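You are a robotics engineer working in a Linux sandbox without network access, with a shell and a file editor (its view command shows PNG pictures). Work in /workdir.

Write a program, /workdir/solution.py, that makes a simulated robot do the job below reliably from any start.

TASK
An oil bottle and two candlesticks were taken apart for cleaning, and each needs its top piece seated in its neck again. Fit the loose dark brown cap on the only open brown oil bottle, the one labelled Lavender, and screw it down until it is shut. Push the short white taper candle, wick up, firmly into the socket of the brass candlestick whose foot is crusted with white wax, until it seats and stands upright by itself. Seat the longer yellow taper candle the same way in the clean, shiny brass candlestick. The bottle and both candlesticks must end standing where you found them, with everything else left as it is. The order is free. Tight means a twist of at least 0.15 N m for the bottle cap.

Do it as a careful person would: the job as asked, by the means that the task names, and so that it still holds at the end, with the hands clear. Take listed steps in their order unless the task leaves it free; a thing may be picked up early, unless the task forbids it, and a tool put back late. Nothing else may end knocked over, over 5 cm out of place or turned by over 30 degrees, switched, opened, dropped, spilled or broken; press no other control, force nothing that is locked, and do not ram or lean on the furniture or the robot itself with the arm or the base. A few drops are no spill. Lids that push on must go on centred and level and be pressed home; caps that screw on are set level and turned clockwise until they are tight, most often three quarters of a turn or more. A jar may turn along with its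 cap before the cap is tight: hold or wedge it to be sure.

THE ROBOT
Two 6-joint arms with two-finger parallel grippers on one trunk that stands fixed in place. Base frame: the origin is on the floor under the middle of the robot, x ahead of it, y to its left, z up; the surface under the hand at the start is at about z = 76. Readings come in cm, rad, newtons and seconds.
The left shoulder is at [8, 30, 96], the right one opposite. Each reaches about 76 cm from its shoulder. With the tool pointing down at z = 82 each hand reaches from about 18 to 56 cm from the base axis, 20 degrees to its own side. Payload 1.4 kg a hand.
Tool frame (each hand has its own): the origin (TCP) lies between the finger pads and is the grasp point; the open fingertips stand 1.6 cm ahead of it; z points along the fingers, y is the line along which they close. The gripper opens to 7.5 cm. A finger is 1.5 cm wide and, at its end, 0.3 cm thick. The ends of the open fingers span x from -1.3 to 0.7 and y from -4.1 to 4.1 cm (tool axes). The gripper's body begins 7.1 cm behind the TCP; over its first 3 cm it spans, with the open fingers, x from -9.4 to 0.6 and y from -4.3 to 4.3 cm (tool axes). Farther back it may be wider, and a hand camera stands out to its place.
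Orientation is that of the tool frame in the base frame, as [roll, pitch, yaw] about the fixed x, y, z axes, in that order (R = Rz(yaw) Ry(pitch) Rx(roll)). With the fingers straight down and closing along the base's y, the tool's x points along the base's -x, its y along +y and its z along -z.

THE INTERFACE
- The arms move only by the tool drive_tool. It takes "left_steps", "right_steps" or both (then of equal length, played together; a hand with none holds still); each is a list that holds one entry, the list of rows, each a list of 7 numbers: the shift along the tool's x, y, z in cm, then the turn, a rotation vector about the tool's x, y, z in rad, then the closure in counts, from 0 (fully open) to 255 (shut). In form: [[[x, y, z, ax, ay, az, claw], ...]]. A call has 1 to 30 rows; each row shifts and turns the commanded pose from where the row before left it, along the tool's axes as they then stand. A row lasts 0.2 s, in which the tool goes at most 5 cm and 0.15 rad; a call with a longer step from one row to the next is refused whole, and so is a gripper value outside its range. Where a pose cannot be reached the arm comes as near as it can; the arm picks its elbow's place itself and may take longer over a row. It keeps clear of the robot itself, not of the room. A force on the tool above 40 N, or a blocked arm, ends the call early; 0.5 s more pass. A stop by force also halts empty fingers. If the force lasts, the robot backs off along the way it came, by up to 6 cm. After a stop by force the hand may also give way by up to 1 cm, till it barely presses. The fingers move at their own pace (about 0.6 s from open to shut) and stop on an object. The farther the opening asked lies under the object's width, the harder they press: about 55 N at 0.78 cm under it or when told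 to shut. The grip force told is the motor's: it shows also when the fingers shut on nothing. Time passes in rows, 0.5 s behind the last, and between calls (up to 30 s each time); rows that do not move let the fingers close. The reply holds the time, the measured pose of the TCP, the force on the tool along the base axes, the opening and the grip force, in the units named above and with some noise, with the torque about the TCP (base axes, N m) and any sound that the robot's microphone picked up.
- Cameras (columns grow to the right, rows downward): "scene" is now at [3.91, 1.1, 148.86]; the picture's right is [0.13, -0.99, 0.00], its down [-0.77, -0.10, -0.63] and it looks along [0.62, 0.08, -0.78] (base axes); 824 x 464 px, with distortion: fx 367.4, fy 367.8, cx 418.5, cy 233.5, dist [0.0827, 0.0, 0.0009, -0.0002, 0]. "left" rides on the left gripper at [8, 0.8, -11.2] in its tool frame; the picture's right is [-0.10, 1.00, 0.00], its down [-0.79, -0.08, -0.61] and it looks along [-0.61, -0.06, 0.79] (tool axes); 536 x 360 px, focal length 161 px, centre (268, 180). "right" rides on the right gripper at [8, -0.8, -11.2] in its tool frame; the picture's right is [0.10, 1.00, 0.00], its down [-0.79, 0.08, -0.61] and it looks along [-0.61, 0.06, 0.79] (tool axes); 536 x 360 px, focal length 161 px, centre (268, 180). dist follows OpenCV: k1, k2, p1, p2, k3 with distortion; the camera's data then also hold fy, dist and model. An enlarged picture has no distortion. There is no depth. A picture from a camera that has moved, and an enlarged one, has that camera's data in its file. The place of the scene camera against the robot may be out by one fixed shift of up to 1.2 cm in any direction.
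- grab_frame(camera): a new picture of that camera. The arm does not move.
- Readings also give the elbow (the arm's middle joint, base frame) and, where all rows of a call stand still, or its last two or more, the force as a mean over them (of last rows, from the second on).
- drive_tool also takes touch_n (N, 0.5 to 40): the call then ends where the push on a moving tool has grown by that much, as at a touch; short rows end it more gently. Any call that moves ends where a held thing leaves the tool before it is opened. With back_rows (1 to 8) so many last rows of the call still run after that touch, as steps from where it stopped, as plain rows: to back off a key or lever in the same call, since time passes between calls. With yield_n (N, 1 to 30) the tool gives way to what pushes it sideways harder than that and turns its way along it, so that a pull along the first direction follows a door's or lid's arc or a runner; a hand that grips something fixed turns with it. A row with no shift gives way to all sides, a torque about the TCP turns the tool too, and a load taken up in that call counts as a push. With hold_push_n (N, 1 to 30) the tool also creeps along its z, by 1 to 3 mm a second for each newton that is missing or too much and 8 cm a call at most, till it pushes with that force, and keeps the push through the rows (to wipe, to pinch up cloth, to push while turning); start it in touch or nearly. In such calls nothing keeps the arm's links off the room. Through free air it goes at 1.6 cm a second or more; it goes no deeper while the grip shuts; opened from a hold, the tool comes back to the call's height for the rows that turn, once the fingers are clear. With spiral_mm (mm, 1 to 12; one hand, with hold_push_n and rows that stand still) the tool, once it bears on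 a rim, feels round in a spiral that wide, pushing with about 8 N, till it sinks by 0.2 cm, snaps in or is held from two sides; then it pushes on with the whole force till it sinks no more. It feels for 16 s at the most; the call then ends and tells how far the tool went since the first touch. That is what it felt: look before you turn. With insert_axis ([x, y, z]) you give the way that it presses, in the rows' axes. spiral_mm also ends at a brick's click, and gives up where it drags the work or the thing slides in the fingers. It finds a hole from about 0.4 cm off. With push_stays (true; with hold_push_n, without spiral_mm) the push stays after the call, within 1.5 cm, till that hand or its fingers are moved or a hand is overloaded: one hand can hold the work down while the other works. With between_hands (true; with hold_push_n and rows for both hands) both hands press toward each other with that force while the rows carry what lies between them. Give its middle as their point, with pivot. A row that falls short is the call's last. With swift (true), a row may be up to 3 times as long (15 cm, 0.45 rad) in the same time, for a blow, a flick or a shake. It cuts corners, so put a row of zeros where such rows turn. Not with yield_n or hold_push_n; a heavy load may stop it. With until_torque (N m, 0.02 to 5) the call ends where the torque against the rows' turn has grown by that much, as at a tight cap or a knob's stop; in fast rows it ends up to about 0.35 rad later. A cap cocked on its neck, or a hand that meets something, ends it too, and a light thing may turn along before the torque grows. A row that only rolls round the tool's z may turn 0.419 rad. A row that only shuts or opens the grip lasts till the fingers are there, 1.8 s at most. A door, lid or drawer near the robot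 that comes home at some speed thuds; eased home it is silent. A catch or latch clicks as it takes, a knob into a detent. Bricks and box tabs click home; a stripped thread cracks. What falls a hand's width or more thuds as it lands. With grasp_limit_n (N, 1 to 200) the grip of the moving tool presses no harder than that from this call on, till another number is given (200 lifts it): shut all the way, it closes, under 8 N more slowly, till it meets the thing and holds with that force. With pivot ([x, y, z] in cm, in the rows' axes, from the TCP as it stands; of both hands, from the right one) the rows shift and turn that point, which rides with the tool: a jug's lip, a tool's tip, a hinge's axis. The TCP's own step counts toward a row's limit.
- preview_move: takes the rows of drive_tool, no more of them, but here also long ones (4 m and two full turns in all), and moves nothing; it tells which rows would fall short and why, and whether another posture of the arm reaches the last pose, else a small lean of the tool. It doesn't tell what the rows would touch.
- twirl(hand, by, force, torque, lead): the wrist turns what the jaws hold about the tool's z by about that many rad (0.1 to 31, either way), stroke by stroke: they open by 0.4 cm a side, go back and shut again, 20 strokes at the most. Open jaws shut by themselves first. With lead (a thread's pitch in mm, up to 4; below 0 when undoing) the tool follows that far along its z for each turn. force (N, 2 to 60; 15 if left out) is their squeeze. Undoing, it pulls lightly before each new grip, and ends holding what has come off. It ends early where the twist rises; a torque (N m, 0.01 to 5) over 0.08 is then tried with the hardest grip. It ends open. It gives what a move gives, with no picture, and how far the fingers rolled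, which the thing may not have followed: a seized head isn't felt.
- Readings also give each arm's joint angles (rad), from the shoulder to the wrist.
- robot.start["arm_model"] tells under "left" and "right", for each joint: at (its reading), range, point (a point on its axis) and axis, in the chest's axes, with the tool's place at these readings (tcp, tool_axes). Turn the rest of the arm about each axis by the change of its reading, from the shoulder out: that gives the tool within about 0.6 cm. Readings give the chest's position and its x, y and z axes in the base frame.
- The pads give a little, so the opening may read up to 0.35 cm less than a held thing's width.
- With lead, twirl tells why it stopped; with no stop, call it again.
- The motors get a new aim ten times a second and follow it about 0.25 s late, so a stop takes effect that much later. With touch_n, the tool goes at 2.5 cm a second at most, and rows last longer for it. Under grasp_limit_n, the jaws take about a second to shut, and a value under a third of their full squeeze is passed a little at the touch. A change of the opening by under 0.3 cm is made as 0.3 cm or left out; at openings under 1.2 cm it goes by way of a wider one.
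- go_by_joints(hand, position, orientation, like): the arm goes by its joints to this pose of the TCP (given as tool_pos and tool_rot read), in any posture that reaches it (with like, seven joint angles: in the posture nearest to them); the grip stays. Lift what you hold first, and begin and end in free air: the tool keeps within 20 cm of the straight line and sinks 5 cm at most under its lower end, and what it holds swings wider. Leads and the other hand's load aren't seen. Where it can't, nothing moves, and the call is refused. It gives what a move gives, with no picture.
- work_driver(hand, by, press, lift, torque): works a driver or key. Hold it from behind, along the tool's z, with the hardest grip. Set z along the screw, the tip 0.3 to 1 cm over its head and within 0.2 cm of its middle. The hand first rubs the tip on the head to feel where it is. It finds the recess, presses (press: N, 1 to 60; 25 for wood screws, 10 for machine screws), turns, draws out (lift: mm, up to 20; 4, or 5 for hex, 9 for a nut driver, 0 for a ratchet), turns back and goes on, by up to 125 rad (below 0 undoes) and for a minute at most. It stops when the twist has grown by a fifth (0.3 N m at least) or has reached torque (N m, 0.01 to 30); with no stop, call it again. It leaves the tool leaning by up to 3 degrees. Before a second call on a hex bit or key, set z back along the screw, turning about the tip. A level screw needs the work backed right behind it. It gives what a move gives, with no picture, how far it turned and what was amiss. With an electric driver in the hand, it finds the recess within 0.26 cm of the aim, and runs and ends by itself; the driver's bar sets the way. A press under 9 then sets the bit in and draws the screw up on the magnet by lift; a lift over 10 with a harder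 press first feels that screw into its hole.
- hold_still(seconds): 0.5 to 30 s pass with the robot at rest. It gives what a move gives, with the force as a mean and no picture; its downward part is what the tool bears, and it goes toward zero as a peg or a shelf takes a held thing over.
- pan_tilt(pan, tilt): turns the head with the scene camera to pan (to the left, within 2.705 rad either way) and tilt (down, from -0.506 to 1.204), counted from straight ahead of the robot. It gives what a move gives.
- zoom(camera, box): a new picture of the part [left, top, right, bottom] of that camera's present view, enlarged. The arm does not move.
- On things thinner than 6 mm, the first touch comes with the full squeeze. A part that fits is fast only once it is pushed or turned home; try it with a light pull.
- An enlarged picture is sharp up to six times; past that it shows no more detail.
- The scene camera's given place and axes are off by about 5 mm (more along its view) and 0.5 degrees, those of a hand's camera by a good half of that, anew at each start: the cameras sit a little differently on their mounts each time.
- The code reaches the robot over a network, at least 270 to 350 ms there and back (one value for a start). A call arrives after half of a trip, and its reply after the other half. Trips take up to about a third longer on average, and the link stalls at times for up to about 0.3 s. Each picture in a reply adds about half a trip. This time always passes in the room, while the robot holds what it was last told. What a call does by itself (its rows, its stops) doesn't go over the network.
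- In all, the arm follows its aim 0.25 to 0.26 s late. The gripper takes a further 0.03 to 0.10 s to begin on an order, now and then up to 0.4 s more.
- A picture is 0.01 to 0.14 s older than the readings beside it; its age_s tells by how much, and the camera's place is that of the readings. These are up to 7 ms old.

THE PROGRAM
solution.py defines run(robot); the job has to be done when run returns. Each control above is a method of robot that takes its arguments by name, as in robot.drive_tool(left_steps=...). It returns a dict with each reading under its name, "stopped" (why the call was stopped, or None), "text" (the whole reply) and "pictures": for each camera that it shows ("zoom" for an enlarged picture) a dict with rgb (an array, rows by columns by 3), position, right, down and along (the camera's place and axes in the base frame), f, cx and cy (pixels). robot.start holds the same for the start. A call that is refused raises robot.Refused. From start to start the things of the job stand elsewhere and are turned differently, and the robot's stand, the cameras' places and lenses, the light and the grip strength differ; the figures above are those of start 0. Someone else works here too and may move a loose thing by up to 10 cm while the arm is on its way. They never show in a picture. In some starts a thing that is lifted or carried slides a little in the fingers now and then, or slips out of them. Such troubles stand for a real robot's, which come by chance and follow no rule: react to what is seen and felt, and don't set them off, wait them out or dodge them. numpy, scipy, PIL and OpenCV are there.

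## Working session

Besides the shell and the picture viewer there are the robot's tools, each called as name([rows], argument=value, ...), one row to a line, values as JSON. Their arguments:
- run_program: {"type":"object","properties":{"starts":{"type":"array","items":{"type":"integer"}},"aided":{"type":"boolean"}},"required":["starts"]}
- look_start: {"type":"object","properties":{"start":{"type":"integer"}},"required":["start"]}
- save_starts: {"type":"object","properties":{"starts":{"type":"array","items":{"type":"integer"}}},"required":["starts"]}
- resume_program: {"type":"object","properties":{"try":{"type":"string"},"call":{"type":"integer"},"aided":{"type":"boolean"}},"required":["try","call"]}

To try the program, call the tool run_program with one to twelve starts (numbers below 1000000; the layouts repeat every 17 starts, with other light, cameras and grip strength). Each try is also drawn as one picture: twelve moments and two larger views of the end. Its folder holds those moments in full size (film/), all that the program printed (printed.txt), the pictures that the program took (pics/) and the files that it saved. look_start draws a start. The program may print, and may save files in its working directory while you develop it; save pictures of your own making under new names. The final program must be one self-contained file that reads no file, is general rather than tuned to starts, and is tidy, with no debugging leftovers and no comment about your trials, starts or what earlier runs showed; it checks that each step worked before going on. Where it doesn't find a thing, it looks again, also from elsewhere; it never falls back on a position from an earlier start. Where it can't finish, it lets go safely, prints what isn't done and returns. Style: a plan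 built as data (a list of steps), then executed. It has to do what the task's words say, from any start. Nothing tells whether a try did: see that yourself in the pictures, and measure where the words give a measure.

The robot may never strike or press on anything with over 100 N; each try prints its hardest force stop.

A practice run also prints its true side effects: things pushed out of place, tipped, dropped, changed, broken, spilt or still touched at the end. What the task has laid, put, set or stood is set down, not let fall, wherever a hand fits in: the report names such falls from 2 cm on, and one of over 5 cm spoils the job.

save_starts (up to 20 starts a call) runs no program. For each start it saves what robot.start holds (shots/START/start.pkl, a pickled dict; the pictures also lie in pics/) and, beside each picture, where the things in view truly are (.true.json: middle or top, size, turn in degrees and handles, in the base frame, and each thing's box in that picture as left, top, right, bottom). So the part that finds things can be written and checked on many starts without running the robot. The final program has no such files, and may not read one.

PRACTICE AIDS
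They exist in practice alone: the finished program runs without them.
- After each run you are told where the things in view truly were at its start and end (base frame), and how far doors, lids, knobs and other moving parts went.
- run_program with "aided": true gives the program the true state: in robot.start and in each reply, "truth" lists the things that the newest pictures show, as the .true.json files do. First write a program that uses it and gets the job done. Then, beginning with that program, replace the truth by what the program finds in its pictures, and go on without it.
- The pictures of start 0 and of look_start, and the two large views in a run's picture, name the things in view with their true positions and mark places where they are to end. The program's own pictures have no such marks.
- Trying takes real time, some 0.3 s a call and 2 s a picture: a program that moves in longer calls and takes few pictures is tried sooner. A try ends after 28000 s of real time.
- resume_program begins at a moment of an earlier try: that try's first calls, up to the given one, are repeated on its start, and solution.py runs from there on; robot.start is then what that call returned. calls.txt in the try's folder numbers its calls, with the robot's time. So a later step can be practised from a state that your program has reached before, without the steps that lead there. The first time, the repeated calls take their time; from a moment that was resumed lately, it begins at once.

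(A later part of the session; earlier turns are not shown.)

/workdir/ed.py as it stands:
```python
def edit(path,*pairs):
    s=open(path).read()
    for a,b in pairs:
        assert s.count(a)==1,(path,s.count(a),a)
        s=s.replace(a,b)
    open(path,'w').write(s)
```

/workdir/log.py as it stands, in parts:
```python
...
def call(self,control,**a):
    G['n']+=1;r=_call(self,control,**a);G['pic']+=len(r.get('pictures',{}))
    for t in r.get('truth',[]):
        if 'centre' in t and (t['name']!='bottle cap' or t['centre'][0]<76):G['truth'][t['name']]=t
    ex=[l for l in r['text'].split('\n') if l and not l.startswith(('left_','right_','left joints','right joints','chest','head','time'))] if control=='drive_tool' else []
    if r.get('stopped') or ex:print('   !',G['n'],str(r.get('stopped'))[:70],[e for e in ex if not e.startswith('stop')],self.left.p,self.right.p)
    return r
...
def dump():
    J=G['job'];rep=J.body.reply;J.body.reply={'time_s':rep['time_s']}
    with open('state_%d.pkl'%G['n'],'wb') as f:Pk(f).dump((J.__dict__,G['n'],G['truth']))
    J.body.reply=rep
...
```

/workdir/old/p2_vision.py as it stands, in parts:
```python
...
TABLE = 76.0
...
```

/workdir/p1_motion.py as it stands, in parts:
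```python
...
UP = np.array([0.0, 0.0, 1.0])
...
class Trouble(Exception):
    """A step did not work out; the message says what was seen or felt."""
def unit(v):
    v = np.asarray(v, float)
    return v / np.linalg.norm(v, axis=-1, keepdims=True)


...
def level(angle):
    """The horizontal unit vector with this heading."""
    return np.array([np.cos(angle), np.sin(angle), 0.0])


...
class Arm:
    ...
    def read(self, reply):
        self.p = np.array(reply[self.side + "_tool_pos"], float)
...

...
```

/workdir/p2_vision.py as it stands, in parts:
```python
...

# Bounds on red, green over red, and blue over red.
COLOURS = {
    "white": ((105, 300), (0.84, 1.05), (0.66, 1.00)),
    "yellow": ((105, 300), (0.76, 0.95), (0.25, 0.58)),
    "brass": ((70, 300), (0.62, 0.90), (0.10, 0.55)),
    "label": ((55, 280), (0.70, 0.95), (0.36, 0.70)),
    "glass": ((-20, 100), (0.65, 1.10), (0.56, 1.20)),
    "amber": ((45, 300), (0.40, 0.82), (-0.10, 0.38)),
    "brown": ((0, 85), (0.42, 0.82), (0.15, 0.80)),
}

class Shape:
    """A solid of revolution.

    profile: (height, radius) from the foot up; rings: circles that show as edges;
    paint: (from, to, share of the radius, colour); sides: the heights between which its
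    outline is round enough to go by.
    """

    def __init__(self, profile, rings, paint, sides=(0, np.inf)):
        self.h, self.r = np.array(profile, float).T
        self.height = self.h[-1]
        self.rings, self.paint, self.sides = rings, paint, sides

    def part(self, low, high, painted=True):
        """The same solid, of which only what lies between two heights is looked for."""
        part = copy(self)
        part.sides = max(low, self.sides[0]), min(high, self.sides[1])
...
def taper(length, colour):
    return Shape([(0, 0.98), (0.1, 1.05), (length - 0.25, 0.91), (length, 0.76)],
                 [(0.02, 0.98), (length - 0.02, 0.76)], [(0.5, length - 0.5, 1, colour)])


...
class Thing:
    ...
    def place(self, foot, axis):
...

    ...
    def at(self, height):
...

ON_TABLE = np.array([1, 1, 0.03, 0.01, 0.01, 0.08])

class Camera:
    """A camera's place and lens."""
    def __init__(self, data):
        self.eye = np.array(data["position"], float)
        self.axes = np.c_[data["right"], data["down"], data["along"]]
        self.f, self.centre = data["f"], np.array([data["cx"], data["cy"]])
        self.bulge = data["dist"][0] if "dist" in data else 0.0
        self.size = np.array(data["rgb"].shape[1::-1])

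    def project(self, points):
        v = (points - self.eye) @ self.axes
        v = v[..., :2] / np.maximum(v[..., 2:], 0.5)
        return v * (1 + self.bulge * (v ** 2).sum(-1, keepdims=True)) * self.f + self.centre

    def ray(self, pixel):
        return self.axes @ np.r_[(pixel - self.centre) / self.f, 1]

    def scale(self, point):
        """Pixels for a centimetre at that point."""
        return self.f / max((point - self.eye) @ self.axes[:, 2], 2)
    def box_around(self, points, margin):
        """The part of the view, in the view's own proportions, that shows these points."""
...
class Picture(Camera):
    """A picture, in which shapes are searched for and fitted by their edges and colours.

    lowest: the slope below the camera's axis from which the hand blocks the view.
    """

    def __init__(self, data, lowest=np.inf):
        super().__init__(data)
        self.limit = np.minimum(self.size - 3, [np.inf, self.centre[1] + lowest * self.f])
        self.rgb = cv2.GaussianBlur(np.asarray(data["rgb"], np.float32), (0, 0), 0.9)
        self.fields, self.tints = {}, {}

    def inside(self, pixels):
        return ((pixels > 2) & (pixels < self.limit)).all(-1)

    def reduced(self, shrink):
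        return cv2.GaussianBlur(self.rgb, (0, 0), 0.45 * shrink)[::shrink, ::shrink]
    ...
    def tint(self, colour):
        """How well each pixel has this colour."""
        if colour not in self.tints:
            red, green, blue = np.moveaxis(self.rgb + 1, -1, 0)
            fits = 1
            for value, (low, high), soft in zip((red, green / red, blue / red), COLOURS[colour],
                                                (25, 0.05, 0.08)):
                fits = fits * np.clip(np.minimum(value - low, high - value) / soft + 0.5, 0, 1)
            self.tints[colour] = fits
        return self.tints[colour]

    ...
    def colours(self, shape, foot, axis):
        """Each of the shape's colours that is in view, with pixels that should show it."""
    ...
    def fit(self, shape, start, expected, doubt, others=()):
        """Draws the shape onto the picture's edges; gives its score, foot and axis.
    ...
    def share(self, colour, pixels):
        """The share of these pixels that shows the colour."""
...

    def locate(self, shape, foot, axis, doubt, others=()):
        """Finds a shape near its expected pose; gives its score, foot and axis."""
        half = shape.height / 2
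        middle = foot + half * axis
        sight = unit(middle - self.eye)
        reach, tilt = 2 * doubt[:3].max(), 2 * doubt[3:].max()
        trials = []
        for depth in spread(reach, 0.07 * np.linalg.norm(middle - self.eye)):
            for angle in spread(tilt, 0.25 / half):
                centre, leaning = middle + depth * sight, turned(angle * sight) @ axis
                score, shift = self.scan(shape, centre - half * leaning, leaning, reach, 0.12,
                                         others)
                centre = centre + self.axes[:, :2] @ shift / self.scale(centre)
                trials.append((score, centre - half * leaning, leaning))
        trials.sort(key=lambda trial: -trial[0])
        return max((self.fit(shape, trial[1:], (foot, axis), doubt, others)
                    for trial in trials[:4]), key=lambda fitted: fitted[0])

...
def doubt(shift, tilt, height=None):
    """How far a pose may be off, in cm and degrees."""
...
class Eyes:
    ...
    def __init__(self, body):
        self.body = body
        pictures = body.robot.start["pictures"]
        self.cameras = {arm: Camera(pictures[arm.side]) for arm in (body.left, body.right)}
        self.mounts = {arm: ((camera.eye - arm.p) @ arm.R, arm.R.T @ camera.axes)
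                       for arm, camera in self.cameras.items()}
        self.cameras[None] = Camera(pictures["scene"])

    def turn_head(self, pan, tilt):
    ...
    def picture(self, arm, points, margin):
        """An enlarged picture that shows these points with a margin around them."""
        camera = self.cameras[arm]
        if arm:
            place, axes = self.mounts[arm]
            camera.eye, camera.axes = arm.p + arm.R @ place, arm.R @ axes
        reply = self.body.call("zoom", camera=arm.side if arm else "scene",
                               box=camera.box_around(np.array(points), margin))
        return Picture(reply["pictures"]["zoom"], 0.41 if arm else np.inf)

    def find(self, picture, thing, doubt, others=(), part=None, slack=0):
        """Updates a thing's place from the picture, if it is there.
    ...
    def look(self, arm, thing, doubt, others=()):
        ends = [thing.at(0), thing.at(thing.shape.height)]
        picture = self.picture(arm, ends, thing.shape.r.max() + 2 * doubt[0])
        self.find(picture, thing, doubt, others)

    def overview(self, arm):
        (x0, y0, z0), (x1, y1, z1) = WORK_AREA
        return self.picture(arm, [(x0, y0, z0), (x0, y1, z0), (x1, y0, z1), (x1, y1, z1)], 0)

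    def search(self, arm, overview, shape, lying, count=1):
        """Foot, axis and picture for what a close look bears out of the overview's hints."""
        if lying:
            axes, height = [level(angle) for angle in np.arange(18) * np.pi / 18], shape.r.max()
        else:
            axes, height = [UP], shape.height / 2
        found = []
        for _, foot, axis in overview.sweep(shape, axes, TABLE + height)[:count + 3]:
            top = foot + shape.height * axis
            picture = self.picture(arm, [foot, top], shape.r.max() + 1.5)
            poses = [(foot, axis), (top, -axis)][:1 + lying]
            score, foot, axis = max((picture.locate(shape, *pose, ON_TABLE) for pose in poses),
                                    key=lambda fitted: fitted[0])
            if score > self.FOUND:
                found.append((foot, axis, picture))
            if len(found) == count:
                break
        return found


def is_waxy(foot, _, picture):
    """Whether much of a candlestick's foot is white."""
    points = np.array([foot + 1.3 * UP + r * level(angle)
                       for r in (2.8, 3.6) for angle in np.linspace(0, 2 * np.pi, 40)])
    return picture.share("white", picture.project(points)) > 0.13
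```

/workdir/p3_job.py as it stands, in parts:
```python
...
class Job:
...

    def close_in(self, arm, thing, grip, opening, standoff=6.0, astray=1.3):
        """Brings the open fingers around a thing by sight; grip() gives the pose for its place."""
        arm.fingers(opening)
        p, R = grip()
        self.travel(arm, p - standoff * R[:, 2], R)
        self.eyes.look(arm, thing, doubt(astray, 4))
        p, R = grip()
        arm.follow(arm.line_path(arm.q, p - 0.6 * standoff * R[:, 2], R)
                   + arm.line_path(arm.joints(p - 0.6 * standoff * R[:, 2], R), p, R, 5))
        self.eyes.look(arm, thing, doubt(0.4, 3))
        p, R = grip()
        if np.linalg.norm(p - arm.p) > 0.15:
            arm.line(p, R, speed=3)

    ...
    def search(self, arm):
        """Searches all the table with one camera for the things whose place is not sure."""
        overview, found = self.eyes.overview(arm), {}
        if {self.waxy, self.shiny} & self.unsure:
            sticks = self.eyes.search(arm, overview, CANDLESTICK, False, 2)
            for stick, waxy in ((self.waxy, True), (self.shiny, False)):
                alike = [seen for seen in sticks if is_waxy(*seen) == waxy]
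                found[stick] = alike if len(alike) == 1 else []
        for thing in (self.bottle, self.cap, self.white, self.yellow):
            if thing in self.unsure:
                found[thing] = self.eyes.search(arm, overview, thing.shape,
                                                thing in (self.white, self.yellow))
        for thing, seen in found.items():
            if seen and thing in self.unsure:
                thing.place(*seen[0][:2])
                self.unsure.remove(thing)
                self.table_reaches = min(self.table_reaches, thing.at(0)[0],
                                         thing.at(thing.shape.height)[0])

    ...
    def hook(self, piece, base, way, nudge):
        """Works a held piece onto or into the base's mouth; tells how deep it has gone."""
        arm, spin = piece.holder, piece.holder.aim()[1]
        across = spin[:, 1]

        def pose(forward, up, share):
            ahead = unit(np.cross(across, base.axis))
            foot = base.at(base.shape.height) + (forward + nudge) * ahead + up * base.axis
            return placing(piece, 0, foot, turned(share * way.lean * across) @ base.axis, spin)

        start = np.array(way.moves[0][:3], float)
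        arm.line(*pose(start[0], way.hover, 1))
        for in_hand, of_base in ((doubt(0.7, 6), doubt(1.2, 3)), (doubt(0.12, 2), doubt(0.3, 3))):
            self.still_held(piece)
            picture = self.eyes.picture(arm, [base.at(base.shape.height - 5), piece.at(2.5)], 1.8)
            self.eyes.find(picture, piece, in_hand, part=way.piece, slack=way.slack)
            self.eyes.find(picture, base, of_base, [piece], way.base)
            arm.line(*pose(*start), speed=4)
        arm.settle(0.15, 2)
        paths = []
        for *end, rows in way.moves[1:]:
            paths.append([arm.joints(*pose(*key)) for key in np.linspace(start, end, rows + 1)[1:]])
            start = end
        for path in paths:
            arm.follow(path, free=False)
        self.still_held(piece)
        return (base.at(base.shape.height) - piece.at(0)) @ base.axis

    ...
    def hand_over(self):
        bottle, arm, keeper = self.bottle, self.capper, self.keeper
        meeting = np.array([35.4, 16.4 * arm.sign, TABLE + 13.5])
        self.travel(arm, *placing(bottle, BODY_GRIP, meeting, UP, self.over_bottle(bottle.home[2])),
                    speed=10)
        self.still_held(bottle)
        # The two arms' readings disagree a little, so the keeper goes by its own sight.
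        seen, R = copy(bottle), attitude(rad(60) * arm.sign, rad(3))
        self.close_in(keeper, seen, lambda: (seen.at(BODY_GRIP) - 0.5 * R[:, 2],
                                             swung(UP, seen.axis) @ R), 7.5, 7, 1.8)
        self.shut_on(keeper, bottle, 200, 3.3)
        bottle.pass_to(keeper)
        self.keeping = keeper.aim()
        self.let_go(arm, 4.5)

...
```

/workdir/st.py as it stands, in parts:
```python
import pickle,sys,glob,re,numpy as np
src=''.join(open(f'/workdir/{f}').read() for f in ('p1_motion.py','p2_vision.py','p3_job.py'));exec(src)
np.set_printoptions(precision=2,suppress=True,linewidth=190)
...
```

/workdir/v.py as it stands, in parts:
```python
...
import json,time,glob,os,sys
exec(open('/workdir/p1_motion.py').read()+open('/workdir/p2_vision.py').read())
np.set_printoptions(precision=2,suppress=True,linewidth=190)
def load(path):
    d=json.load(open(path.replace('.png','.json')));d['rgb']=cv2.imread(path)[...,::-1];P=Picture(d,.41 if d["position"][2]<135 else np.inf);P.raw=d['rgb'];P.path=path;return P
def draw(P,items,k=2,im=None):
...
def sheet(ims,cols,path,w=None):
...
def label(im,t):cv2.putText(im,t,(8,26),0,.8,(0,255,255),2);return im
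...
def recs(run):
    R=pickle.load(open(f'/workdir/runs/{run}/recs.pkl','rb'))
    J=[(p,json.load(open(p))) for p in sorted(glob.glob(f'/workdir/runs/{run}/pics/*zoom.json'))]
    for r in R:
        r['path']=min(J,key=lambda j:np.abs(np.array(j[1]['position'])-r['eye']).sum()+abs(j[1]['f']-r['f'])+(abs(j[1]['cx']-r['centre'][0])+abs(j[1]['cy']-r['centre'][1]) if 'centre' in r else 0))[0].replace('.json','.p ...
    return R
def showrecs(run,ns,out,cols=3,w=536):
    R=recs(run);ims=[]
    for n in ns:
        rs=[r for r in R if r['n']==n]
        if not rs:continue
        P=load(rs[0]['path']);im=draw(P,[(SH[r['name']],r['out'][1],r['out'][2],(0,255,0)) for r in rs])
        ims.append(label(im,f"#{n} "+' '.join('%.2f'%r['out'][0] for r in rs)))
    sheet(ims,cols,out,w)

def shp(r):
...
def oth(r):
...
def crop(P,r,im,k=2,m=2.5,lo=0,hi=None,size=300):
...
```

```bash
cd /workdir && python3 - <<'E'
from ed import edit
edit('p2_vision.py',
('''# Bounds on red, green over red, and blue over red.
''','''WOOD = np.array([120, 83, 56])  # the table's colour, on which each camera is balanced

# Bounds on red, green over red, and blue over red.
'''),
('''        self.size = np.array(data["rgb"].shape[1::-1])

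    def project(self, points):''','''        self.size = np.array(data["rgb"].shape[1::-1])

    def balance(self, rgb):
        """The gain for each colour channel, from a picture that shows the table."""
        points = np.mgrid[37:48:0.5, -45:45:0.5, TABLE:TABLE + 1].reshape(3, -1).T
        pixels = np.rint(self.project(points)).astype(int)
        u, v = pixels[((pixels >= 0) & (pixels < self.size)).all(1)].T
        seen = cv2.blur(np.asarray(rgb, np.float32), (3, 3))[v, u]
        wood = seen[(seen[:, 0] > 50) & (seen[:, 2] < 0.7 * seen[:, 0])]
        return WOOD / np.median(wood, 0) if len(wood) > 50 else np.ones(3)

    def project(self, points):'''),
('''    lowest: the slope below the camera's axis from which the hand blocks the view.
    """

    def __init__(self, data, lowest=np.inf):
        super().__init__(data)
''','''    gain: the camera's colour balance; lowest: the slope below the camera's axis from which the
    hand blocks the view.
    """

    def __init__(self, data, gain, lowest):
        super().__init__(data)
        self.gain = gain
'''),
('''            red, green, blue = np.moveaxis(self.rgb + 1, -1, 0)
''','''            balanced = np.minimum(self.rgb * self.gain, 255 * self.gain.min())
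            red, green, blue = np.moveaxis(balanced + 1, -1, 0)
'''),
('''        self.cameras = {arm: Camera(pictures[arm.side]) for arm in (body.left, body.right)}
        self.mounts = {arm: ((camera.eye - arm.p) @ arm.R, arm.R.T @ camera.axes)
                       for arm, camera in self.cameras.items()}
        self.cameras[None] = Camera(pictures["scene"])
''','''        self.names = {body.left: "left", body.right: "right", None: "scene"}
        self.cameras = {arm: Camera(pictures[name]) for arm, name in self.names.items()}
        self.gains = {arm: self.cameras[arm].balance(pictures[name]["rgb"])
                      for arm, name in self.names.items()}
        self.mounts = {arm: ((camera.eye - arm.p) @ arm.R, arm.R.T @ camera.axes)
                       for arm, camera in self.cameras.items() if arm}
'''),
('''        reply = self.body.call("zoom", camera=arm.side if arm else "scene",
                               box=camera.box_around(np.array(points), margin))
        return Picture(reply["pictures"]["zoom"], 0.41 if arm else np.inf)''',
'''        reply = self.body.call("zoom", camera=self.names[arm],
                               box=camera.box_around(np.array(points), margin))
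        return Picture(reply["pictures"]["zoom"], self.gains[arm], 0.41 if arm else np.inf)'''))
edit('v.py',
('''def load(path):
    d=json.load(open(path.replace('.png','.json')));d['rgb']=cv2.imread(path)[...,::-1];P=Picture(d,.41 if d["position"][2]<135 else np.inf);P.raw=d['rgb'];P.path=path;return P''',
'''GAINS={}
def raw(path):
    d=json.load(open(path.replace('.png','.json')));d['rgb']=cv2.imread(path)[...,::-1];return d
def gain(folder,cam):
    if (folder,cam) not in GAINS:
        d=raw(f'{folder}/000_{cam}.png');GAINS[folder,cam]=Camera(d).balance(d['rgb']).astype(np.float32)
    return GAINS[folder,cam]
def load(path,cam=None,k=None):
    d=raw(path);cam=cam or ('scene' if d['position'][2]>135 else path[-9:-4].strip('_') if '000_' in path else None)
    g=gain(os.path.dirname(path),cam) if cam else np.ones(3)
    if k is not None:d['rgb']=np.minimum(d['rgb']*np.array(k),255).astype(np.uint8);g=g/np.array(k)
    P=Picture(d,g,.41 if d["position"][2]<135 else np.inf);P.raw=d['rgb'];P.path=path;return P'''),
('''.replace('.json','.png')
    return R''','''.replace('.json','.png')
    calls=[l for l in open(f'/workdir/runs/{run}/calls.txt') if 'zoom' in l]
    cams={j[0].replace('.json','.png'):next(c for c in ('scene','left','right') if c in l) for j,l in zip(J,calls)} if len(calls)==len(J) and all(any(c in l for c in ('scene','left','right')) for l in calls) else {}
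    for r in R:r['cam']=cams.get(r['path'])
    return R'''))
E
grep zoom runs/034_start104/calls.txt | head -3; ls runs/034_start104/pics | head -30 | tr '\n' ' '
cat > t3.py <<'E'
from v import *
for cam in ('scene','left','right'):
    A=np.array([WOOD/gain(f'shots/{s}/pics',cam) for s in os.listdir('shots')])
    print(cam,np.percentile(A[:,0],[0,5,50,95,100]),np.percentile(A[:,1]/A[:,0],[0,5,50,95,100]),np.percentile(A[:,2]/A[:,0],[0,5,50,95,100]))
print([r['cam'] for r in recs('034_start104')][:30])
E
python3 t3.py
```

```text
9 15.8 s zoom
10 17.0 s zoom
11 17.7 s zoom
000_left.json 000_left.png 000_right.json 000_right.png 000_scene.json 000_scene.png 010_scene.json 010_scene.png 011_zoom.json 011_zoom.png 012_zoom.json 012_zoom.png 013_zoom.json 013_zoom.png 014_zoom.json 014_zoom.png 015_zoom.json 015_zoom.png 017_zoom.json 017_zoom.png 019_zoom.json 019_zoom.png 021_zoom.json 021_zoom.png 022_zoom.json 022_zoom.png 023_zoom.json 023_zoom.png 027_zoom.json 027_zoom.png scene [ 82.56  98.29 112.33 127.91 133.22] [0.64 0.66 0.7  0.73 0.82] [0.4  0.42 0.46 0.5  0.59]
left [102.67 108.27 123.33 144.78 173.94] [0.63 0.66 0.69 0.72 0.77] [0.39 0.4  0.44 0.48 0.51]
right [ 93.56 104.98 122.33 137.   140.22] [0.63 0.65 0.68 0.71 0.72] [0.39 0.4  0.43 0.46 0.48]
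[None, None, None, None, None, None, None, None, None, None, None, None, None, None, None, None, None, None, None, None, None, None, None, None, None, None, None, None, None, None]
```

```bash
cd /workdir && python3 - <<'E'
import re
s=open('v.py').read()
a=s.index("    calls=[l for l in open");b=s.index("    return R",a)
s=s[:a]+"""    for r in R:r.setdefault('cam','scene' if r['eye'][2]>135 else 'right' if r['step']=='hand_over' or r['name'] in('yellow candle','shiny candlestick') and r['eye'][1]<0 else 'left')
"""+s[b:]
s=s.replace("P=load(rs[0]['path'])","P=load(rs[0]['path'],rs[0]['cam'])")
open('v.py','w').write(s)
E
cat > colstat.py <<'E'
from v import *
from collections import defaultdict
D=defaultdict(list)
for run in sorted(os.path.basename(p) for p in glob.glob('runs/03[14]_*')):
    cache={}
    for r in recs(run):
        s,f,a=r['out'];T=r['true'];sh=shp(r)
        if not T:continue
        if r['name'].endswith('stick'):ok=s>.5
        else:ok=s>.3 and np.linalg.norm(f+a*sh.height/2-T['centre'])<3.3
        if not ok or not sh.paint:continue
        if r['path'] not in cache:cache={r['path']:load(r['path'],r['cam'])}
        P=cache[r['path']];B=np.minimum(P.rgb*P.gain,255*P.gain.min())+1
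        for k,(c,px) in enumerate(P.colours(sh,f,a)):
            u,v=np.rint(px).astype(int).T;b=B[v,u];D[r['name'][:3] if c=='glass' else '',c,r['cam']=='scene'].append(np.c_[b[:,0],b[:,1]/b[:,0],b[:,2]/b[:,0]])
pickle.dump(dict(D),open('colstat.pkl','wb'))
for k in sorted(D):
    A=np.vstack(D[k]);print(k,len(D[k]),'R',np.percentile(A[:,0],[2,10,50,90,98]).round(),'g',np.percentile(A[:,1],[2,10,50,90,98]),'b',np.percentile(A[:,2],[2,10,50,90,98]))
E
time python3 colstat.py
```

```text
('', 'amber', False) 262 R [ 47.  66. 106. 139. 154.] g [0.53 0.56 0.64 0.71 0.76] b [0.08 0.13 0.21 0.26 0.34]
('', 'amber', True) 44 R [ 85.  94. 120. 154. 166.] g [0.56 0.57 0.61 0.66 0.68] b [0.16 0.19 0.25 0.31 0.36]
('', 'brass', False) 140 R [ 69.  95. 193. 244. 257.] g [0.65 0.72 0.8  0.83 0.87] b [0.2  0.32 0.43 0.47 0.51]
('', 'brass', True) 312 R [116. 131. 194. 261. 271.] g [0.58 0.6  0.79 0.84 0.96] b [0.15 0.2  0.4  0.46 0.62]
('', 'brown', False) 262 R [23. 29. 49. 66. 73.] g [0.51 0.56 0.61 0.64 0.66] b [0.26 0.35 0.45 0.51 0.54]
('', 'brown', True) 44 R [41. 47. 73. 85. 88.] g [0.57 0.58 0.6  0.61 0.62] b [0.32 0.36 0.43 0.47 0.48]
('', 'label', False) 209 R [ 43.  72. 156. 224. 252.] g [0.72 0.75 0.82 0.88 0.94] b [0.43 0.48 0.58 0.72 0.87]
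('', 'label', True) 45 R [102. 149. 230. 263. 273.] g [0.75 0.8  0.84 0.92 0.95] b [0.51 0.55 0.63 0.78 0.87]
('', 'white', False) 76 R [122. 160. 225. 257. 268.] g [0.88 0.91 0.95 1.   1.01] b [0.74 0.81 0.88 1.   1.03]
('', 'white', True) 95 R [194. 241. 261. 280. 285.] g [0.89 0.93 1.   1.   1.01] b [0.75 0.83 0.96 1.   1.01]
('', 'yellow', False) 102 R [ 55. 123. 223. 260. 277.] g [0.77 0.8  0.84 1.   1.02] b [0.3  0.38 0.44 0.72 0.91]
('', 'yellow', True) 139 R [211. 228. 256. 280. 285.] g [0.81 0.83 0.9  1.   1.  ] b [0.38 0.39 0.51 0.67 0.76]
('cap', 'glass', False) 262 R [31. 39. 61. 82. 92.] g [0.68 0.71 0.8  0.85 0.88] b [0.54 0.57 0.69 0.75 0.78]
('cap', 'glass', True) 44 R [ 92.  97. 106. 111. 114.] g [0.73 0.74 0.76 0.78 0.79] b [0.61 0.64 0.67 0.7  0.71]
('oil', 'glass', False) 209 R [ 32.  37.  48.  71. 124.] g [0.59 0.63 0.83 0.88 0.92] b [0.26 0.45 0.78 0.83 0.89]
('oil', 'glass', True) 45 R [ 48.  50.  54.  99. 155.] g [0.63 0.77 0.82 0.86 0.9 ] b [0.25 0.68 0.76 0.81 0.87]
real	0m43.647s
user	0m25.193s
sys	0m18.021s
```

```bash
cd /workdir && python3 - <<'E'
from ed import edit
s=open('p2_vision.py').read()
a=s.index('COLOURS = {');b=s.index('}',a)+1
edit('p2_vision.py',(s[a:b],'''COLOURS = {
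    "white": ((105, 400), (0.85, 1.08), (0.74, 1.12)),
    "yellow": ((105, 400), (0.76, 1.05), (0.25, 0.70)),
    "brass": ((70, 400), (0.60, 0.95), (0.10, 0.58)),
    "label": ((55, 400), (0.72, 0.96), (0.42, 0.80)),
    "glass": ((-20, 125), (0.65, 1.10), (0.56, 1.20)),
    "amber": ((45, 400), (0.40, 0.82), (-0.10, 0.38)),
    "brown": ((0, 100), (0.42, 0.82), (0.15, 0.80)),
}'''),
('''    def locate(self, shape, foot, axis, doubt, others=()):''','''    def wick(self, end, axis):
        """How clearly a thin dark thread stands out of a candle's end, from 0 to 1."""
        along, across = np.mgrid[-0.5:1.1:0.07, -0.6:0.61:0.05][..., None]
        pixels = self.project(end + along * axis + across * unit(np.cross(axis, end - self.eye)))
        grey = cv2.remap(self.rgb.mean(-1) + 10, pixels.astype(np.float32), None, cv2.INTER_LINEAR,
                         borderMode=cv2.BORDER_REPLICATE)
        dark = 1 - grey[:, 4:-4] / np.minimum(grey[:, :-8], grey[:, 8:])
        return cv2.blur(dark * self.inside(pixels[:, 4:-4]), (1, 5)).max()

    def locate(self, shape, foot, axis, doubt, others=()):'''))
E
cat > wickstat.py <<'E'
from v import *
from collections import defaultdict
D=defaultdict(list);bad=[];W=[]
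for run in sorted(os.path.basename(p) for p in glob.glob('runs/03[14]_*')):
    seen=set()
    for r in recs(run):
        s,f,a=r['out'];T=r['true'];sh=shp(r)
        if r['name'].endswith('stick') and r['cam']=='scene' and s>.5 and r['path'] not in seen and r['step']=='search':
            seen.add(r['path'])
            pts=np.array([f + 1.3 * UP + q * level(an) for q in (2.8, 3.6) for an in np.linspace(0, 2 * np.pi, 40)])
            W.append([f[1]>5]+[(lambda P:P.share('white',P.project(pts)))(load(r['path'],'scene',k)) for k in ([1,1,1],[1.15]*3,[1,1.18,1.28])])
        if not T or not r['name'].endswith('candle'):continue
        if s<.3 or np.linalg.norm(f+a*sh.height/2-T['centre'])>3.3 or r['step']=='seat_candle':continue
        P=load(r['path'],r['cam']);w=P.wick(f+sh.height*a,a),P.wick(f,-a)
        key=(r['name'][:3],r['cam']=='scene',r['step'] if r['step'].endswith('candle') and (r['cam']!='scene' or a[2]>.7) else 'lying',round(float(r['doubt'][0]),1) if r['cam']!='scene' else 0)
        if r['step']=='search' or '104' in run and key[0]=='yel' and a[2]<.7:w=max(w),min(w)
        D[key].append(w)
        if a[2]<.7 and w[0]-w[1]<.15 or a[2]>.7 and w[0]<.25:bad.append((run,r['n'],key,np.round(w,2)))
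for k in sorted(D):
    A=np.array(D[k]);print(k,len(A),'wick',np.percentile(A[:,0],[0,10,50,100]),'foot',np.percentile(A[:,1],[0,50,90,100]))
for b in bad[:30]:print(b)
W=np.array(W)
for w in (0,1):print('waxy' if w else 'shiny',W[W[:,0]==w,1:].min(0),W[W[:,0]==w,1:].max(0))
E
time python3 wickstat.py
```

```text
('whi', False, 'lift_candle', 0.4) 20 wick [0.09 0.11 0.17 0.31] foot [0.   0.02 0.03 0.04]
('whi', False, 'lift_candle', 1.3) 20 wick [0.17 0.21 0.29 0.38] foot [0.   0.02 0.04 0.05]
('whi', False, 'turn_candle', 0.4) 18 wick [0.03 0.39 0.57 0.67] foot [-0.01  0.    0.02  0.03]
('whi', False, 'turn_candle', 1.3) 18 wick [0.02 0.35 0.47 0.58] foot [0.   0.02 0.03 0.05]
('whi', True, 'check_candle', 0) 20 wick [0.5  0.52 0.62 0.73] foot [-0.    0.01  0.02  0.05]
('whi', True, 'lying', 0) 75 wick [0.15 0.46 0.55 0.65] foot [-0.    0.02  0.03  0.05]
('yel', False, 'lift_candle', 0.4) 30 wick [0.   0.   0.   0.27] foot [0.   0.02 0.03 0.04]
('yel', False, 'lift_candle', 1.3) 30 wick [0.03 0.06 0.13 0.38] foot [0.   0.02 0.03 0.05]
('yel', False, 'lying', 1.0) 2 wick [0.28 0.28 0.29 0.29] foot [0.01 0.01 0.01 0.01]
('yel', False, 'turn_candle', 0.4) 19 wick [0.07 0.3  0.44 0.7 ] foot [-0.02  0.01  0.03  0.39]
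('yel', False, 'turn_candle', 1.3) 21 wick [0.04 0.35 0.4  0.56] foot [-0.01  0.    0.03  0.47]
('yel', True, 'check_candle', 0) 18 wick [0.01 0.38 0.59 0.65] foot [0.   0.01 0.03 0.03]
('yel', True, 'lying', 0) 117 wick [0.07 0.26 0.38 0.67] foot [-0.01  0.01  0.03  0.05]
('031_start100', 224, ('yel', False, 'lift_candle', 0.4), array([0.  , 0.01], dtype=float32))
('031_start11', 183, ('yel', False, 'lift_candle', 1.3), array([0.14, 0.02], dtype=float32))
('031_start11', 185, ('yel', False, 'lift_candle', 0.4), array([0.  , 0.01], dtype=float32))
('031_start11', 195, ('yel', False, 'lift_candle', 1.3), array([0.14, 0.01], dtype=float32))
('031_start11', 197, ('yel', False, 'lift_candle', 0.4), array([0.  , 0.02], dtype=float32))
('031_start12', 183, ('yel', False, 'lift_candle', 1.3), array([0.03, 0.02], dtype=float32))
('031_start12', 185, ('yel', False, 'lift_candle', 0.4), array([0.  , 0.02], dtype=float32))
('031_start12', 197, ('yel', True, 'lying', 0), array([0.08, 0.04], dtype=float32))
('031_start12', 197, ('yel', True, 'lying', 0), array([0.08, 0.04], dtype=float32))
('031_start12', 200, ('yel', False, 'lift_candle', 1.3), array([0.05, 0.  ], dtype=float32))
('031_start12', 202, ('yel', False, 'lift_candle', 0.4), array([0.  , 0.01], dtype=float32))
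('031_start13', 134, ('whi', True, 'lying', 0), array([0.15, 0.04], dtype=float32))
('031_start13', 134, ('whi', True, 'lying', 0), array([0.15, 0.04], dtype=float32))
('031_start13', 139, ('whi', False, 'lift_candle', 0.4), array([0.15, 0.01], dtype=float32))
('031_start13', 180, ('yel', False, 'lift_candle', 1.3), array([0.13, 0.02], dtype=float32))
('031_start13', 182, ('yel', False, 'lift_candle', 0.4), array([0.  , 0.02], dtype=float32))
('031_start14', 142, ('whi', False, 'lift_candle', 0.4), array([0.17, 0.02], dtype=float32))
('031_start14', 185, ('yel', False, 'lift_candle', 1.3), array([0.15, 0.02], dtype=float32))
('031_start14', 187, ('yel', False, 'lift_candle', 0.4), array([0.  , 0.04], dtype=float32))
('031_start15', 202, ('yel', False, 'lift_candle', 1.3), array([0.07, 0.01], dtype=float32))
('031_start15', 204, ('yel', False, 'lift_candle', 0.4), array([0.  , 0.02], dtype=float32))
('031_start16', 174, ('whi', False, 'lift_candle', 0.4), array([0.11, 0.02], dtype=float32))
('031_start16', 229, ('yel', False, 'lift_candle', 1.3), array([0.08, 0.  ], dtype=float32))
('031_start16', 231, ('yel', False, 'lift_candle', 0.4), array([0.  , 0.01], dtype=float32))
('031_start16', 241, ('yel', False, 'lift_candle', 1.3), array([0.07, 0.01], dtype=float32))
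('031_start16', 243, ('yel', False, 'lift_candle', 0.4), array([0.  , 0.01], dtype=float32))
('031_start16', 253, ('yel', False, 'lift_candle', 1.3), array([0.11, 0.01], dtype=float32))
('031_start16', 255, ('yel', False, 'lift_candle', 0.4), array([0.  , 0.01], dtype=float32))
('031_start16', 265, ('yel', False, 'lift_candle', 1.3), array([0.08, 0.01], dtype=float32))
('031_start16', 267, ('yel', False, 'lift_candle', 0.4), array([0.  , 0.02], dtype=float32))
shiny [0.01 0.03 0.03] [0.06 0.09 0.09]
waxy [0.07 0.1  0.13] [0.35 0.38 0.37]
real	0m32.179s
user	0m27.554s
sys	0m4.717s
```

```bash
cd /workdir && cat > t4.py <<'E'
from v import *
W=[];ims=[]
for run in sorted(os.path.basename(p) for p in glob.glob('runs/03[14]_*')):
    seen=set()
    for r in recs(run):
        s,f,a=r['out'];T=r['true'];sh=shp(r)
        if r['name'].endswith('stick') and r['cam']=='scene' and s>.5 and r['path'] not in seen and r['step']=='search':
            seen.add(r['path']);P=load(r['path'])
            pts=np.array([f + 1.3 * UP + q * level(an) for q in (2.8, 3.6) for an in np.linspace(0, 2 * np.pi, 40)])
            px=np.rint(P.project(pts)).astype(int);B=np.minimum(P.rgb*P.gain,255*P.gain.min())[px[:,1],px[:,0]]+1
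            W.append((f[1]>5,P.share('white',P.project(pts)),np.mean((B[:,2]/B[:,0]>.62)&(B[:,0]>90)),np.mean((B[:,2]/B[:,0]>.68)&(B[:,0]>90)),np.median(B[:,2]/B[:,0]),np.mean(B[:,2]/B[:,0]),run,crop(P,r,draw(P,[]),m=5,lo=0,hi=2,size=200)))
        if T and r['name']=='yellow candle' and r['step']=='turn_candle':
            P=load(r['path'],r['cam']);w=P.wick(f+sh.height*a,a),P.wick(f,-a)
            if w[1]>.1 or w[0]<.1:print(run,r['n'],np.round(w,2),round(s,2),f,a,T['centre'])
for w in (0,1):
    A=np.array([x[1:6] for x in W if x[0]==w]);print(w,A.min(0),A.max(0))
wx=sorted([x for x in W if x[0]],key=lambda x:x[1]);sn=sorted([x for x in W if not x[0]],key=lambda x:-x[1])
sheet([label(x[-1],'%.2f'%x[1]) for x in wx[:3]+wx[-2:]+sn[:3]+sn[-2:]],5,'view/a.png',200)
E
python3 t4.py
```

```text
031_start11 171 [0.04 0.02] 0.12 [ 52.07 -24.19  78.08] [-0.99 -0.13  0.01] [40.1, -20.2, 77.0]
031_start11 177 [-0.02  0.02] 0.02 [ 51.61 -27.28  77.05] [-1.    0.04  0.  ] [40.1, -20.2, 77.0]
031_start16 204 [0.01 0.02] 0.01 [ 49.65 -15.71  77.25] [-1.    0.01 -0.02] [34.0, -21.5, 77.0]
031_start16 210 [0.03 0.03] -0.01 [ 49.97 -15.27  77.05] [-1.   -0.03  0.  ] [34.0, -21.5, 77.0]
031_start22 171 [0.02 0.01] -0.01 [ 49.54 -26.13  76.8 ] [-1.   -0.05  0.04] [49.5, -20.0, 77.0]
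031_start22 177 [0.02 0.01] -0.0 [ 50.28 -24.45  77.05] [-1.   -0.08  0.  ] [49.5, -20.0, 77.0]
034_start104 231 [0.   0.35] 0.75 [ 36.21 -20.84  77.6 ] [ 1.   -0.05 -0.01] [43.5, -21.0, 77.0]
034_start104 233 [-0.    0.29] 0.61 [ 36.26 -20.85  77.51] [ 1.   -0.04 -0.02] [43.5, -21.0, 77.0]
034_start112 193 [0.01 0.02] 0.07 [ 45.93 -26.92  78.58] [-1.    0.06 -0.01] [42.9, -19.1, 77.0]
034_start112 199 [0.07 0.04] 0.01 [ 44.72 -26.4   77.05] [-1.    0.03  0.  ] [42.9, -19.1, 77.0]
034_start112 205 [0.04 0.47] 0.67 [ 42.26 -25.93  77.22] [0.07 1.   0.02] [42.9, -19.1, 77.0]
034_start112 207 [0.07 0.39] 0.63 [ 41.99 -25.93  77.01] [0.11 0.99 0.02] [42.9, -19.1, 77.0]
0 [0.01 0.03 0.03 0.3  0.34] [0.06 0.09 0.07 0.33 0.39]
1 [0.07 0.34 0.26 0.4  0.5 ] [0.35 0.47 0.4  0.57 0.57]
```

View /workdir/view/a.png

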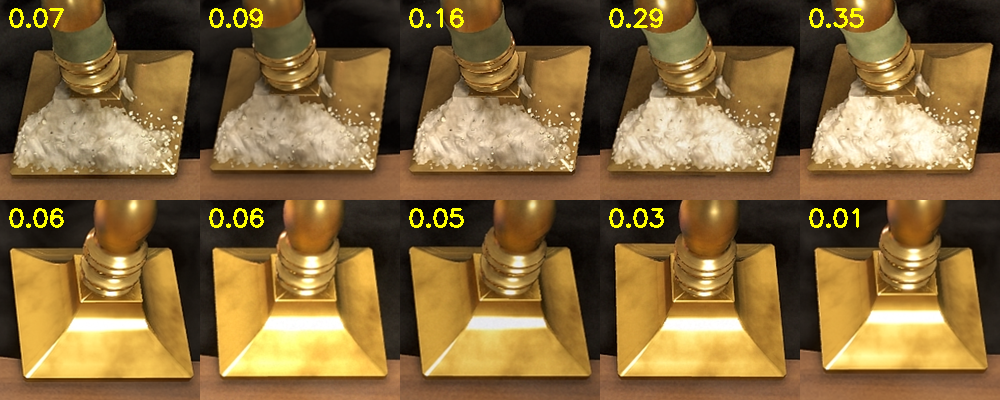

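```bash
cd /workdir && python3 - <<'E'
from ed import edit
edit('p2_vision.py',
('''    "yellow": ((105, 400), (0.76''','''    "wax": ((90, 400), (0.72, 1.10), (0.62, 1.12)),
    "yellow": ((105, 400), (0.76'''),
('''    return picture.share("white", picture.project(points)) > 0.13''','''    return picture.share("wax", picture.project(points)) > 0.2'''),
('''    outline is round enough to go by.
    """

    def __init__(self, profile, rings, paint, sides=(0, np.inf)):''','''    outline is round enough to go by; wick: whether one stands out of its top.
    """

    def __init__(self, profile, rings, paint, sides=(0, np.inf), wick=False):'''),
('''        self.rings, self.paint, self.sides = rings, paint, sides
''','''        self.rings, self.paint, self.sides, self.wick = rings, paint, sides, wick
'''),
('''[(0.5, length - 0.5, 1, colour)])''','''[(0.5, length - 0.5, 1, colour)], wick=True)'''),
('''ON_TABLE = np.array([1, 1, 0.03, 0.01, 0.01, 0.08])''','''ON_TABLE = np.array([2, 2, 0.03, 0.01, 0.01, 0.08])'''),
('''    def wick(self, end, axis):
        """How clearly a thin dark thread stands out of a candle's end, from 0 to 1."""''','''    def thread(self, end, axis):
        """How clearly a thin dark line stands out of an end, from 0 to 1."""'''),
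('''    def locate(self, shape, foot, axis, doubt, others=()):''','''    def wick(self, shape, foot, axis):
        """How much more clearly a wick shows at the shape's top than at its foot."""
        if not shape.wick:
            return 0
        return self.thread(foot + shape.height * axis, axis) - self.thread(foot, -axis)

    def locate(self, shape, foot, axis, doubt, others=()):'''),
('''        self.find(picture, thing, doubt, others)

    def overview''','''        self.find(picture, thing, doubt, others)
        if picture.wick(thing.shape, thing.at(0), thing.axis) < -0.1:
            thing.place(thing.at(thing.shape.height), -thing.axis)
            raise Trouble(f"the {thing.name} lies the other way round")

    def overview'''),
('''    def search(self, arm, overview, shape, lying, count=1):
        """Foot, axis and picture for what a close look bears out of the overview's hints."""
        if lying:''','''    def search(self, arm, overview, shape, count=1):
        """Foot, axis and picture for what a close look bears out of the overview's hints."""
        if shape.wick:'''),
('''            poses = [(foot, axis), (top, -axis)][:1 + lying]
            score, foot, axis = max((picture.locate(shape, *pose, ON_TABLE) for pose in poses),
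                                    key=lambda fitted: fitted[0])''','''            poses = [(foot, axis), (top, -axis)][:1 + shape.wick]
            score, foot, axis = max((picture.locate(shape, *pose, ON_TABLE) for pose in poses),
                                    key=lambda fit: fit[0] + 2 * picture.wick(shape, *fit[1:]))'''))
edit('p3_job.py',
('''CANDLESTICK, False, 2)''','''CANDLESTICK, count=2)'''),
('''                found[thing] = self.eyes.search(arm, overview, thing.shape,
                                                thing in (self.white, self.yellow))''','''                found[thing] = self.eyes.search(arm, overview, thing.shape)'''),
('''standoff=6.0, astray=1.3):''','''standoff=6.0):'''),
('''doubt(astray, 4))''','''doubt(1.8, 4))'''),
('''7.5, 7, 1.8)''','''7.5, 7)'''),
('''(doubt(0.7, 6), doubt(1.2, 3))''','''(doubt(0.7, 6), doubt(1.8, 3))'''))
E
cat > reval.py <<'E'
# re-run locate on the recorded looks with the present code
from v import *
from collections import defaultdict
from multiprocessing import Pool
def one(run):
    out=[];cache={}
    for r in recs(run):
        s,f,a=r['out'];T=r['true'];sh=shp(r);d=r['doubt'].copy()
        if r['cam']=='scene' and d[0]==1:d=ON_TABLE
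        if r['cam']!='scene' and d[0] in(1.2,1.3):d[:3]=1.8
        if r['path'] not in cache:cache={r['path']:load(r['path'],r['cam'])}
        P=cache[r['path']];t=time.process_time();s2,f2,a2=P.locate(sh,r['foot'],r['axis'],d,oth(r));t=time.process_time()-t
        h=(sh.sides[0]+min(sh.sides[1],sh.height))/2
        out.append(dict(run=run,n=r['n'],name=r['name'],step=r['step'],cam=r['cam'],d=d[0],s=s,s2=s2,dp=f2+h*a2-f-h*a,t=t,err=np.linalg.norm(f2+a2*sh.height/2-T['centre']) if T else -1))
    return out
if __name__=='__main__':
    cv2.setNumThreads(1)
    with Pool(2) as p:O=sum(p.map(one,sorted(os.path.basename(p) for p in glob.glob('runs/03[14]_*'))),[])
    pickle.dump(O,open('reval.pkl','wb'))
E
time OMP_NUM_THREADS=1 OPENBLAS_NUM_THREADS=1 python3 reval.py
cat > reval2.py <<'E'
from v import *
from collections import defaultdict
O=pickle.load(open('reval.pkl','rb'));D=defaultdict(list)
for o in O:D[o['step'],o['name'][:6],o['cam']=='scene',float(o['d'])].append(o)
for k in sorted(D):
    g=[o for o in D[k] if o['s']>.33 and (k[0]!='search' or o['err']<3.5 or k[1][:4] in('waxy','shin') and o['s']>.48)];b=[o for o in D[k] if not any(o is x for x in g)]
    if g:print(k,len(g),'old min %.2f new min %.2f med %.2f'%(min(o['s'] for o in g),min(o['s2'] for o in g),np.median([o['s2'] for o in g])),'t %.1f'%max(o['t'] for o in g),'shifted',sum(np.linalg.norm(o['dp'])>.3 for o in g),'| others',np.sort([o['s2'] for o in b])[::-1][:5])
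E
python3 reval2.py
```

```text
('check_bottle', 'cap', True, 0.2) 20 old min 0.57 new min 0.77 med 0.84 t 0.1 shifted 0 | others []
('check_bottle', 'oil bo', True, 2.0) 20 old min 0.49 new min 0.50 med 0.71 t 0.5 shifted 0 | others []
('check_bottle', 'shiny ', True, 2.0) 20 old min 0.56 new min 0.68 med 0.72 t 0.5 shifted 0 | others []
('check_bottle', 'waxy c', True, 2.0) 20 old min 0.68 new min 0.69 med 0.75 t 0.6 shifted 0 | others []
('check_bottle', 'white ', True, 2.0) 20 old min 0.50 new min 0.77 med 0.87 t 0.4 shifted 0 | others []
('check_bottle', 'yellow', True, 2.0) 19 old min 0.51 new min 0.66 med 0.85 t 0.5 shifted 1 | others []
('check_candle', 'shiny ', True, 2.0) 38 old min 0.42 new min 0.46 med 0.67 t 0.5 shifted 0 | others []
('check_candle', 'waxy c', True, 2.0) 20 old min 0.50 new min 0.51 med 0.62 t 0.7 shifted 0 | others [0.55 0.55]
('check_candle', 'white ', True, 0.15) 20 old min 0.44 new min 0.43 med 0.64 t 0.2 shifted 0 | others []
('check_candle', 'yellow', True, 0.15) 17 old min 0.33 new min 0.52 med 0.79 t 0.3 shifted 0 | others [0.51]
('check_candle', 'yellow', True, 2.0) 19 old min 0.51 new min 0.66 med 0.85 t 0.4 shifted 0 | others []
('fit_cap', 'cap', False, 0.12) 17 old min 0.51 new min 0.51 med 0.66 t 0.1 shifted 0 | others []
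('fit_cap', 'cap', False, 0.3) 13 old min 0.44 new min 0.44 med 0.64 t 0.2 shifted 0 | others []
('fit_cap', 'cap', False, 0.6) 33 old min 0.43 new min 0.50 med 0.66 t 0.3 shifted 0 | others []
('fit_cap', 'cap', False, 0.7) 17 old min 0.54 new min 0.55 med 0.66 t 0.3 shifted 1 | others []
('fit_cap', 'oil bo', False, 0.1) 20 old min 0.51 new min 0.52 med 0.61 t 0.2 shifted 0 | others []
('fit_cap', 'oil bo', False, 0.3) 30 old min 0.49 new min 0.49 med 0.65 t 0.2 shifted 0 | others []
('fit_cap', 'oil bo', False, 1.8) 30 old min 0.52 new min 0.52 med 0.61 t 0.4 shifted 0 | others []
('hand_over', 'oil bo', False, 0.4) 20 old min 0.56 new min 0.56 med 0.71 t 0.3 shifted 0 | others []
('hand_over', 'oil bo', False, 1.8) 20 old min 0.56 new min 0.45 med 0.65 t 0.4 shifted 1 | others []
('lift_bottle', 'cap', True, 2.0) 5 old min 0.68 new min 0.85 med 0.85 t 0.9 shifted 0 | others []
('lift_bottle', 'shiny ', True, 2.0) 5 old min 0.67 new min 0.72 med 0.72 t 0.7 shifted 0 | others []
('lift_bottle', 'waxy c', True, 2.0) 5 old min 0.70 new min 0.72 med 0.73 t 0.5 shifted 0 | others []
('lift_bottle', 'white ', True, 2.0) 5 old min 0.74 new min 0.77 med 0.86 t 0.3 shifted 0 | others []
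('lift_bottle', 'yellow', True, 2.0) 5 old min 0.71 new min 0.79 med 0.87 t 0.4 shifted 0 | others []
('lift_candle', 'shiny ', True, 2.0) 5 old min 0.62 new min 0.70 med 0.70 t 0.5 shifted 0 | others []
('lift_candle', 'white ', False, 0.4) 20 old min 0.66 new min 0.67 med 0.86 t 0.3 shifted 0 | others []
('lift_candle', 'white ', False, 1.8) 20 old min 0.74 new min 0.83 med 0.87 t 0.4 shifted 0 | others []
('lift_candle', 'yellow', False, 0.4) 30 old min 0.37 new min 0.47 med 0.54 t 0.3 shifted 1 | others []
('lift_candle', 'yellow', False, 1.8) 30 old min 0.67 new min 0.70 med 0.82 t 0.6 shifted 0 | others []
('lift_candle', 'yellow', True, 2.0) 4 old min 0.56 new min 0.65 med 0.65 t 0.4 shifted 0 | others []
('lift_cap', 'cap', False, 0.4) 20 old min 0.73 new min 0.73 med 0.85 t 0.2 shifted 0 | others []
('lift_cap', 'cap', False, 1.8) 20 old min 0.72 new min 0.77 med 0.87 t 0.4 shifted 0 | others []
('put_back', 'cap', False, 0.6) 21 old min 0.50 new min 0.50 med 0.63 t 0.3 shifted 0 | others []
('put_back', 'oil bo', False, 0.1) 21 old min 0.39 new min 0.40 med 0.59 t 0.2 shifted 0 | others []
('screw_cap', 'cap', False, 0.6) 20 old min 0.66 new min 0.65 med 0.76 t 0.3 shifted 0 | others []
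('screw_cap', 'cap', False, 0.7) 61 old min 0.52 new min 0.52 med 0.76 t 0.3 shifted 0 | others []
('screw_cap', 'oil bo', False, 0.1) 20 old min 0.51 new min 0.51 med 0.61 t 0.2 shifted 0 | others []
('search', 'cap', True, 2.0) 20 old min 0.66 new min 0.77 med 0.86 t 0.4 shifted 0 | others []
('search', 'oil bo', False, 0.4) 25 old min 0.62 new min 0.65 med 0.74 t 0.3 shifted 0 | others []
('search', 'oil bo', False, 1.8) 25 old min 0.63 new min 0.65 med 0.75 t 0.4 shifted 0 | others []
('search', 'oil bo', True, 2.0) 25 old min 0.53 new min 0.60 med 0.69 t 0.5 shifted 0 | others []
('search', 'shiny ', True, 2.0) 1 old min 0.58 new min 0.69 med 0.69 t 0.5 shifted 0 | others []
('search', 'waxy c', True, 2.0) 41 old min 0.55 new min 0.59 med 0.72 t 0.8 shifted 0 | others []
('search', 'white ', True, 2.0) 50 old min 0.43 new min 0.63 med 0.75 t 0.4 shifted 0 | others [0.36 0.35 0.32 0.32 0.31]
('search', 'yellow', False, 1.0) 2 old min 0.69 new min 0.74 med 0.74 t 0.2 shifted 0 | others []
('search', 'yellow', True, 2.0) 63 old min 0.33 new min 0.53 med 0.75 t 0.4 shifted 11 | others [0.65 0.64 0.64 0.42 0.41]
('seat_candle', 'shiny ', False, 0.3) 18 old min 0.55 new min 0.54 med 0.64 t 0.3 shifted 0 | others []
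('seat_candle', 'shiny ', False, 1.8) 18 old min 0.59 new min 0.68 med 0.77 t 0.4 shifted 0 | others []
('seat_candle', 'shiny ', True, 2.0) 5 old min 0.64 new min 0.67 med 0.72 t 0.5 shifted 0 | others []
('seat_candle', 'waxy c', False, 0.3) 20 old min 0.55 new min 0.56 med 0.62 t 0.3 shifted 0 | others []
('seat_candle', 'waxy c', False, 1.8) 20 old min 0.51 new min 0.60 med 0.70 t 0.4 shifted 0 | others []
('seat_candle', 'white ', False, 0.12) 12 old min 0.54 new min 0.54 med 0.69 t 0.1 shifted 0 | others []
('seat_candle', 'white ', False, 0.3) 8 old min 0.58 new min 0.58 med 0.68 t 0.2 shifted 0 | others []
('seat_candle', 'white ', False, 0.6) 8 old min 0.64 new min 0.64 med 0.71 t 0.2 shifted 0 | others []
('seat_candle', 'white ', False, 0.7) 12 old min 0.67 new min 0.67 med 0.76 t 0.2 shifted 0 | others []
('seat_candle', 'yellow', False, 0.12) 11 old min 0.35 new min 0.35 med 0.68 t 0.2 shifted 0 | others []
('seat_candle', 'yellow', False, 0.3) 7 old min 0.49 new min 0.49 med 0.61 t 0.2 shifted 0 | others []
('seat_candle', 'yellow', False, 0.6) 7 old min 0.48 new min 0.48 med 0.67 t 0.2 shifted 0 | others []
('seat_candle', 'yellow', False, 0.7) 11 old min 0.43 new min 0.43 med 0.69 t 0.2 shifted 0 | others []
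('seat_candle', 'yellow', True, 2.0) 4 old min 0.63 new min 0.84 med 0.86 t 0.4 shifted 0 | others []
('take_back', 'cap', False, 0.4) 20 old min 0.59 new min 0.64 med 0.70 t 0.2 shifted 0 | others []
('take_back', 'cap', False, 1.8) 20 old min 0.66 new min 0.66 med 0.73 t 0.4 shifted 0 | others []
('turn_candle', 'shiny ', True, 2.0) 10 old min 0.63 new min 0.70 med 0.72 t 0.5 shifted 0 | others []
('turn_candle', 'waxy c', True, 2.0) 5 old min 0.70 new min 0.72 med 0.74 t 0.5 shifted 0 | others []
('turn_candle', 'white ', False, 0.4) 18 old min 0.52 new min 0.48 med 0.83 t 0.3 shifted 0 | others []
('turn_candle', 'white ', False, 1.8) 18 old min 0.45 new min 0.73 med 0.82 t 0.4 shifted 1 | others [0.33 0.07 0.05 0.05 0.04]
('turn_candle', 'yellow', False, 0.4) 19 old min 0.61 new min 0.62 med 0.84 t 0.3 shifted 0 | others [0.09 0.  ]
('turn_candle', 'yellow', False, 1.8) 21 old min 0.67 new min 0.69 med 0.89 t 0.5 shifted 1 | others [0.13 0.1 ]
('turn_candle', 'yellow', True, 2.0) 5 old min 0.67 new min 0.81 med 0.88 t 0.4 shifted 0 | others [0.88 0.8  0.05 0.01]
real	4m3.820s
user	7m24.476s
sys	0m10.944s
```

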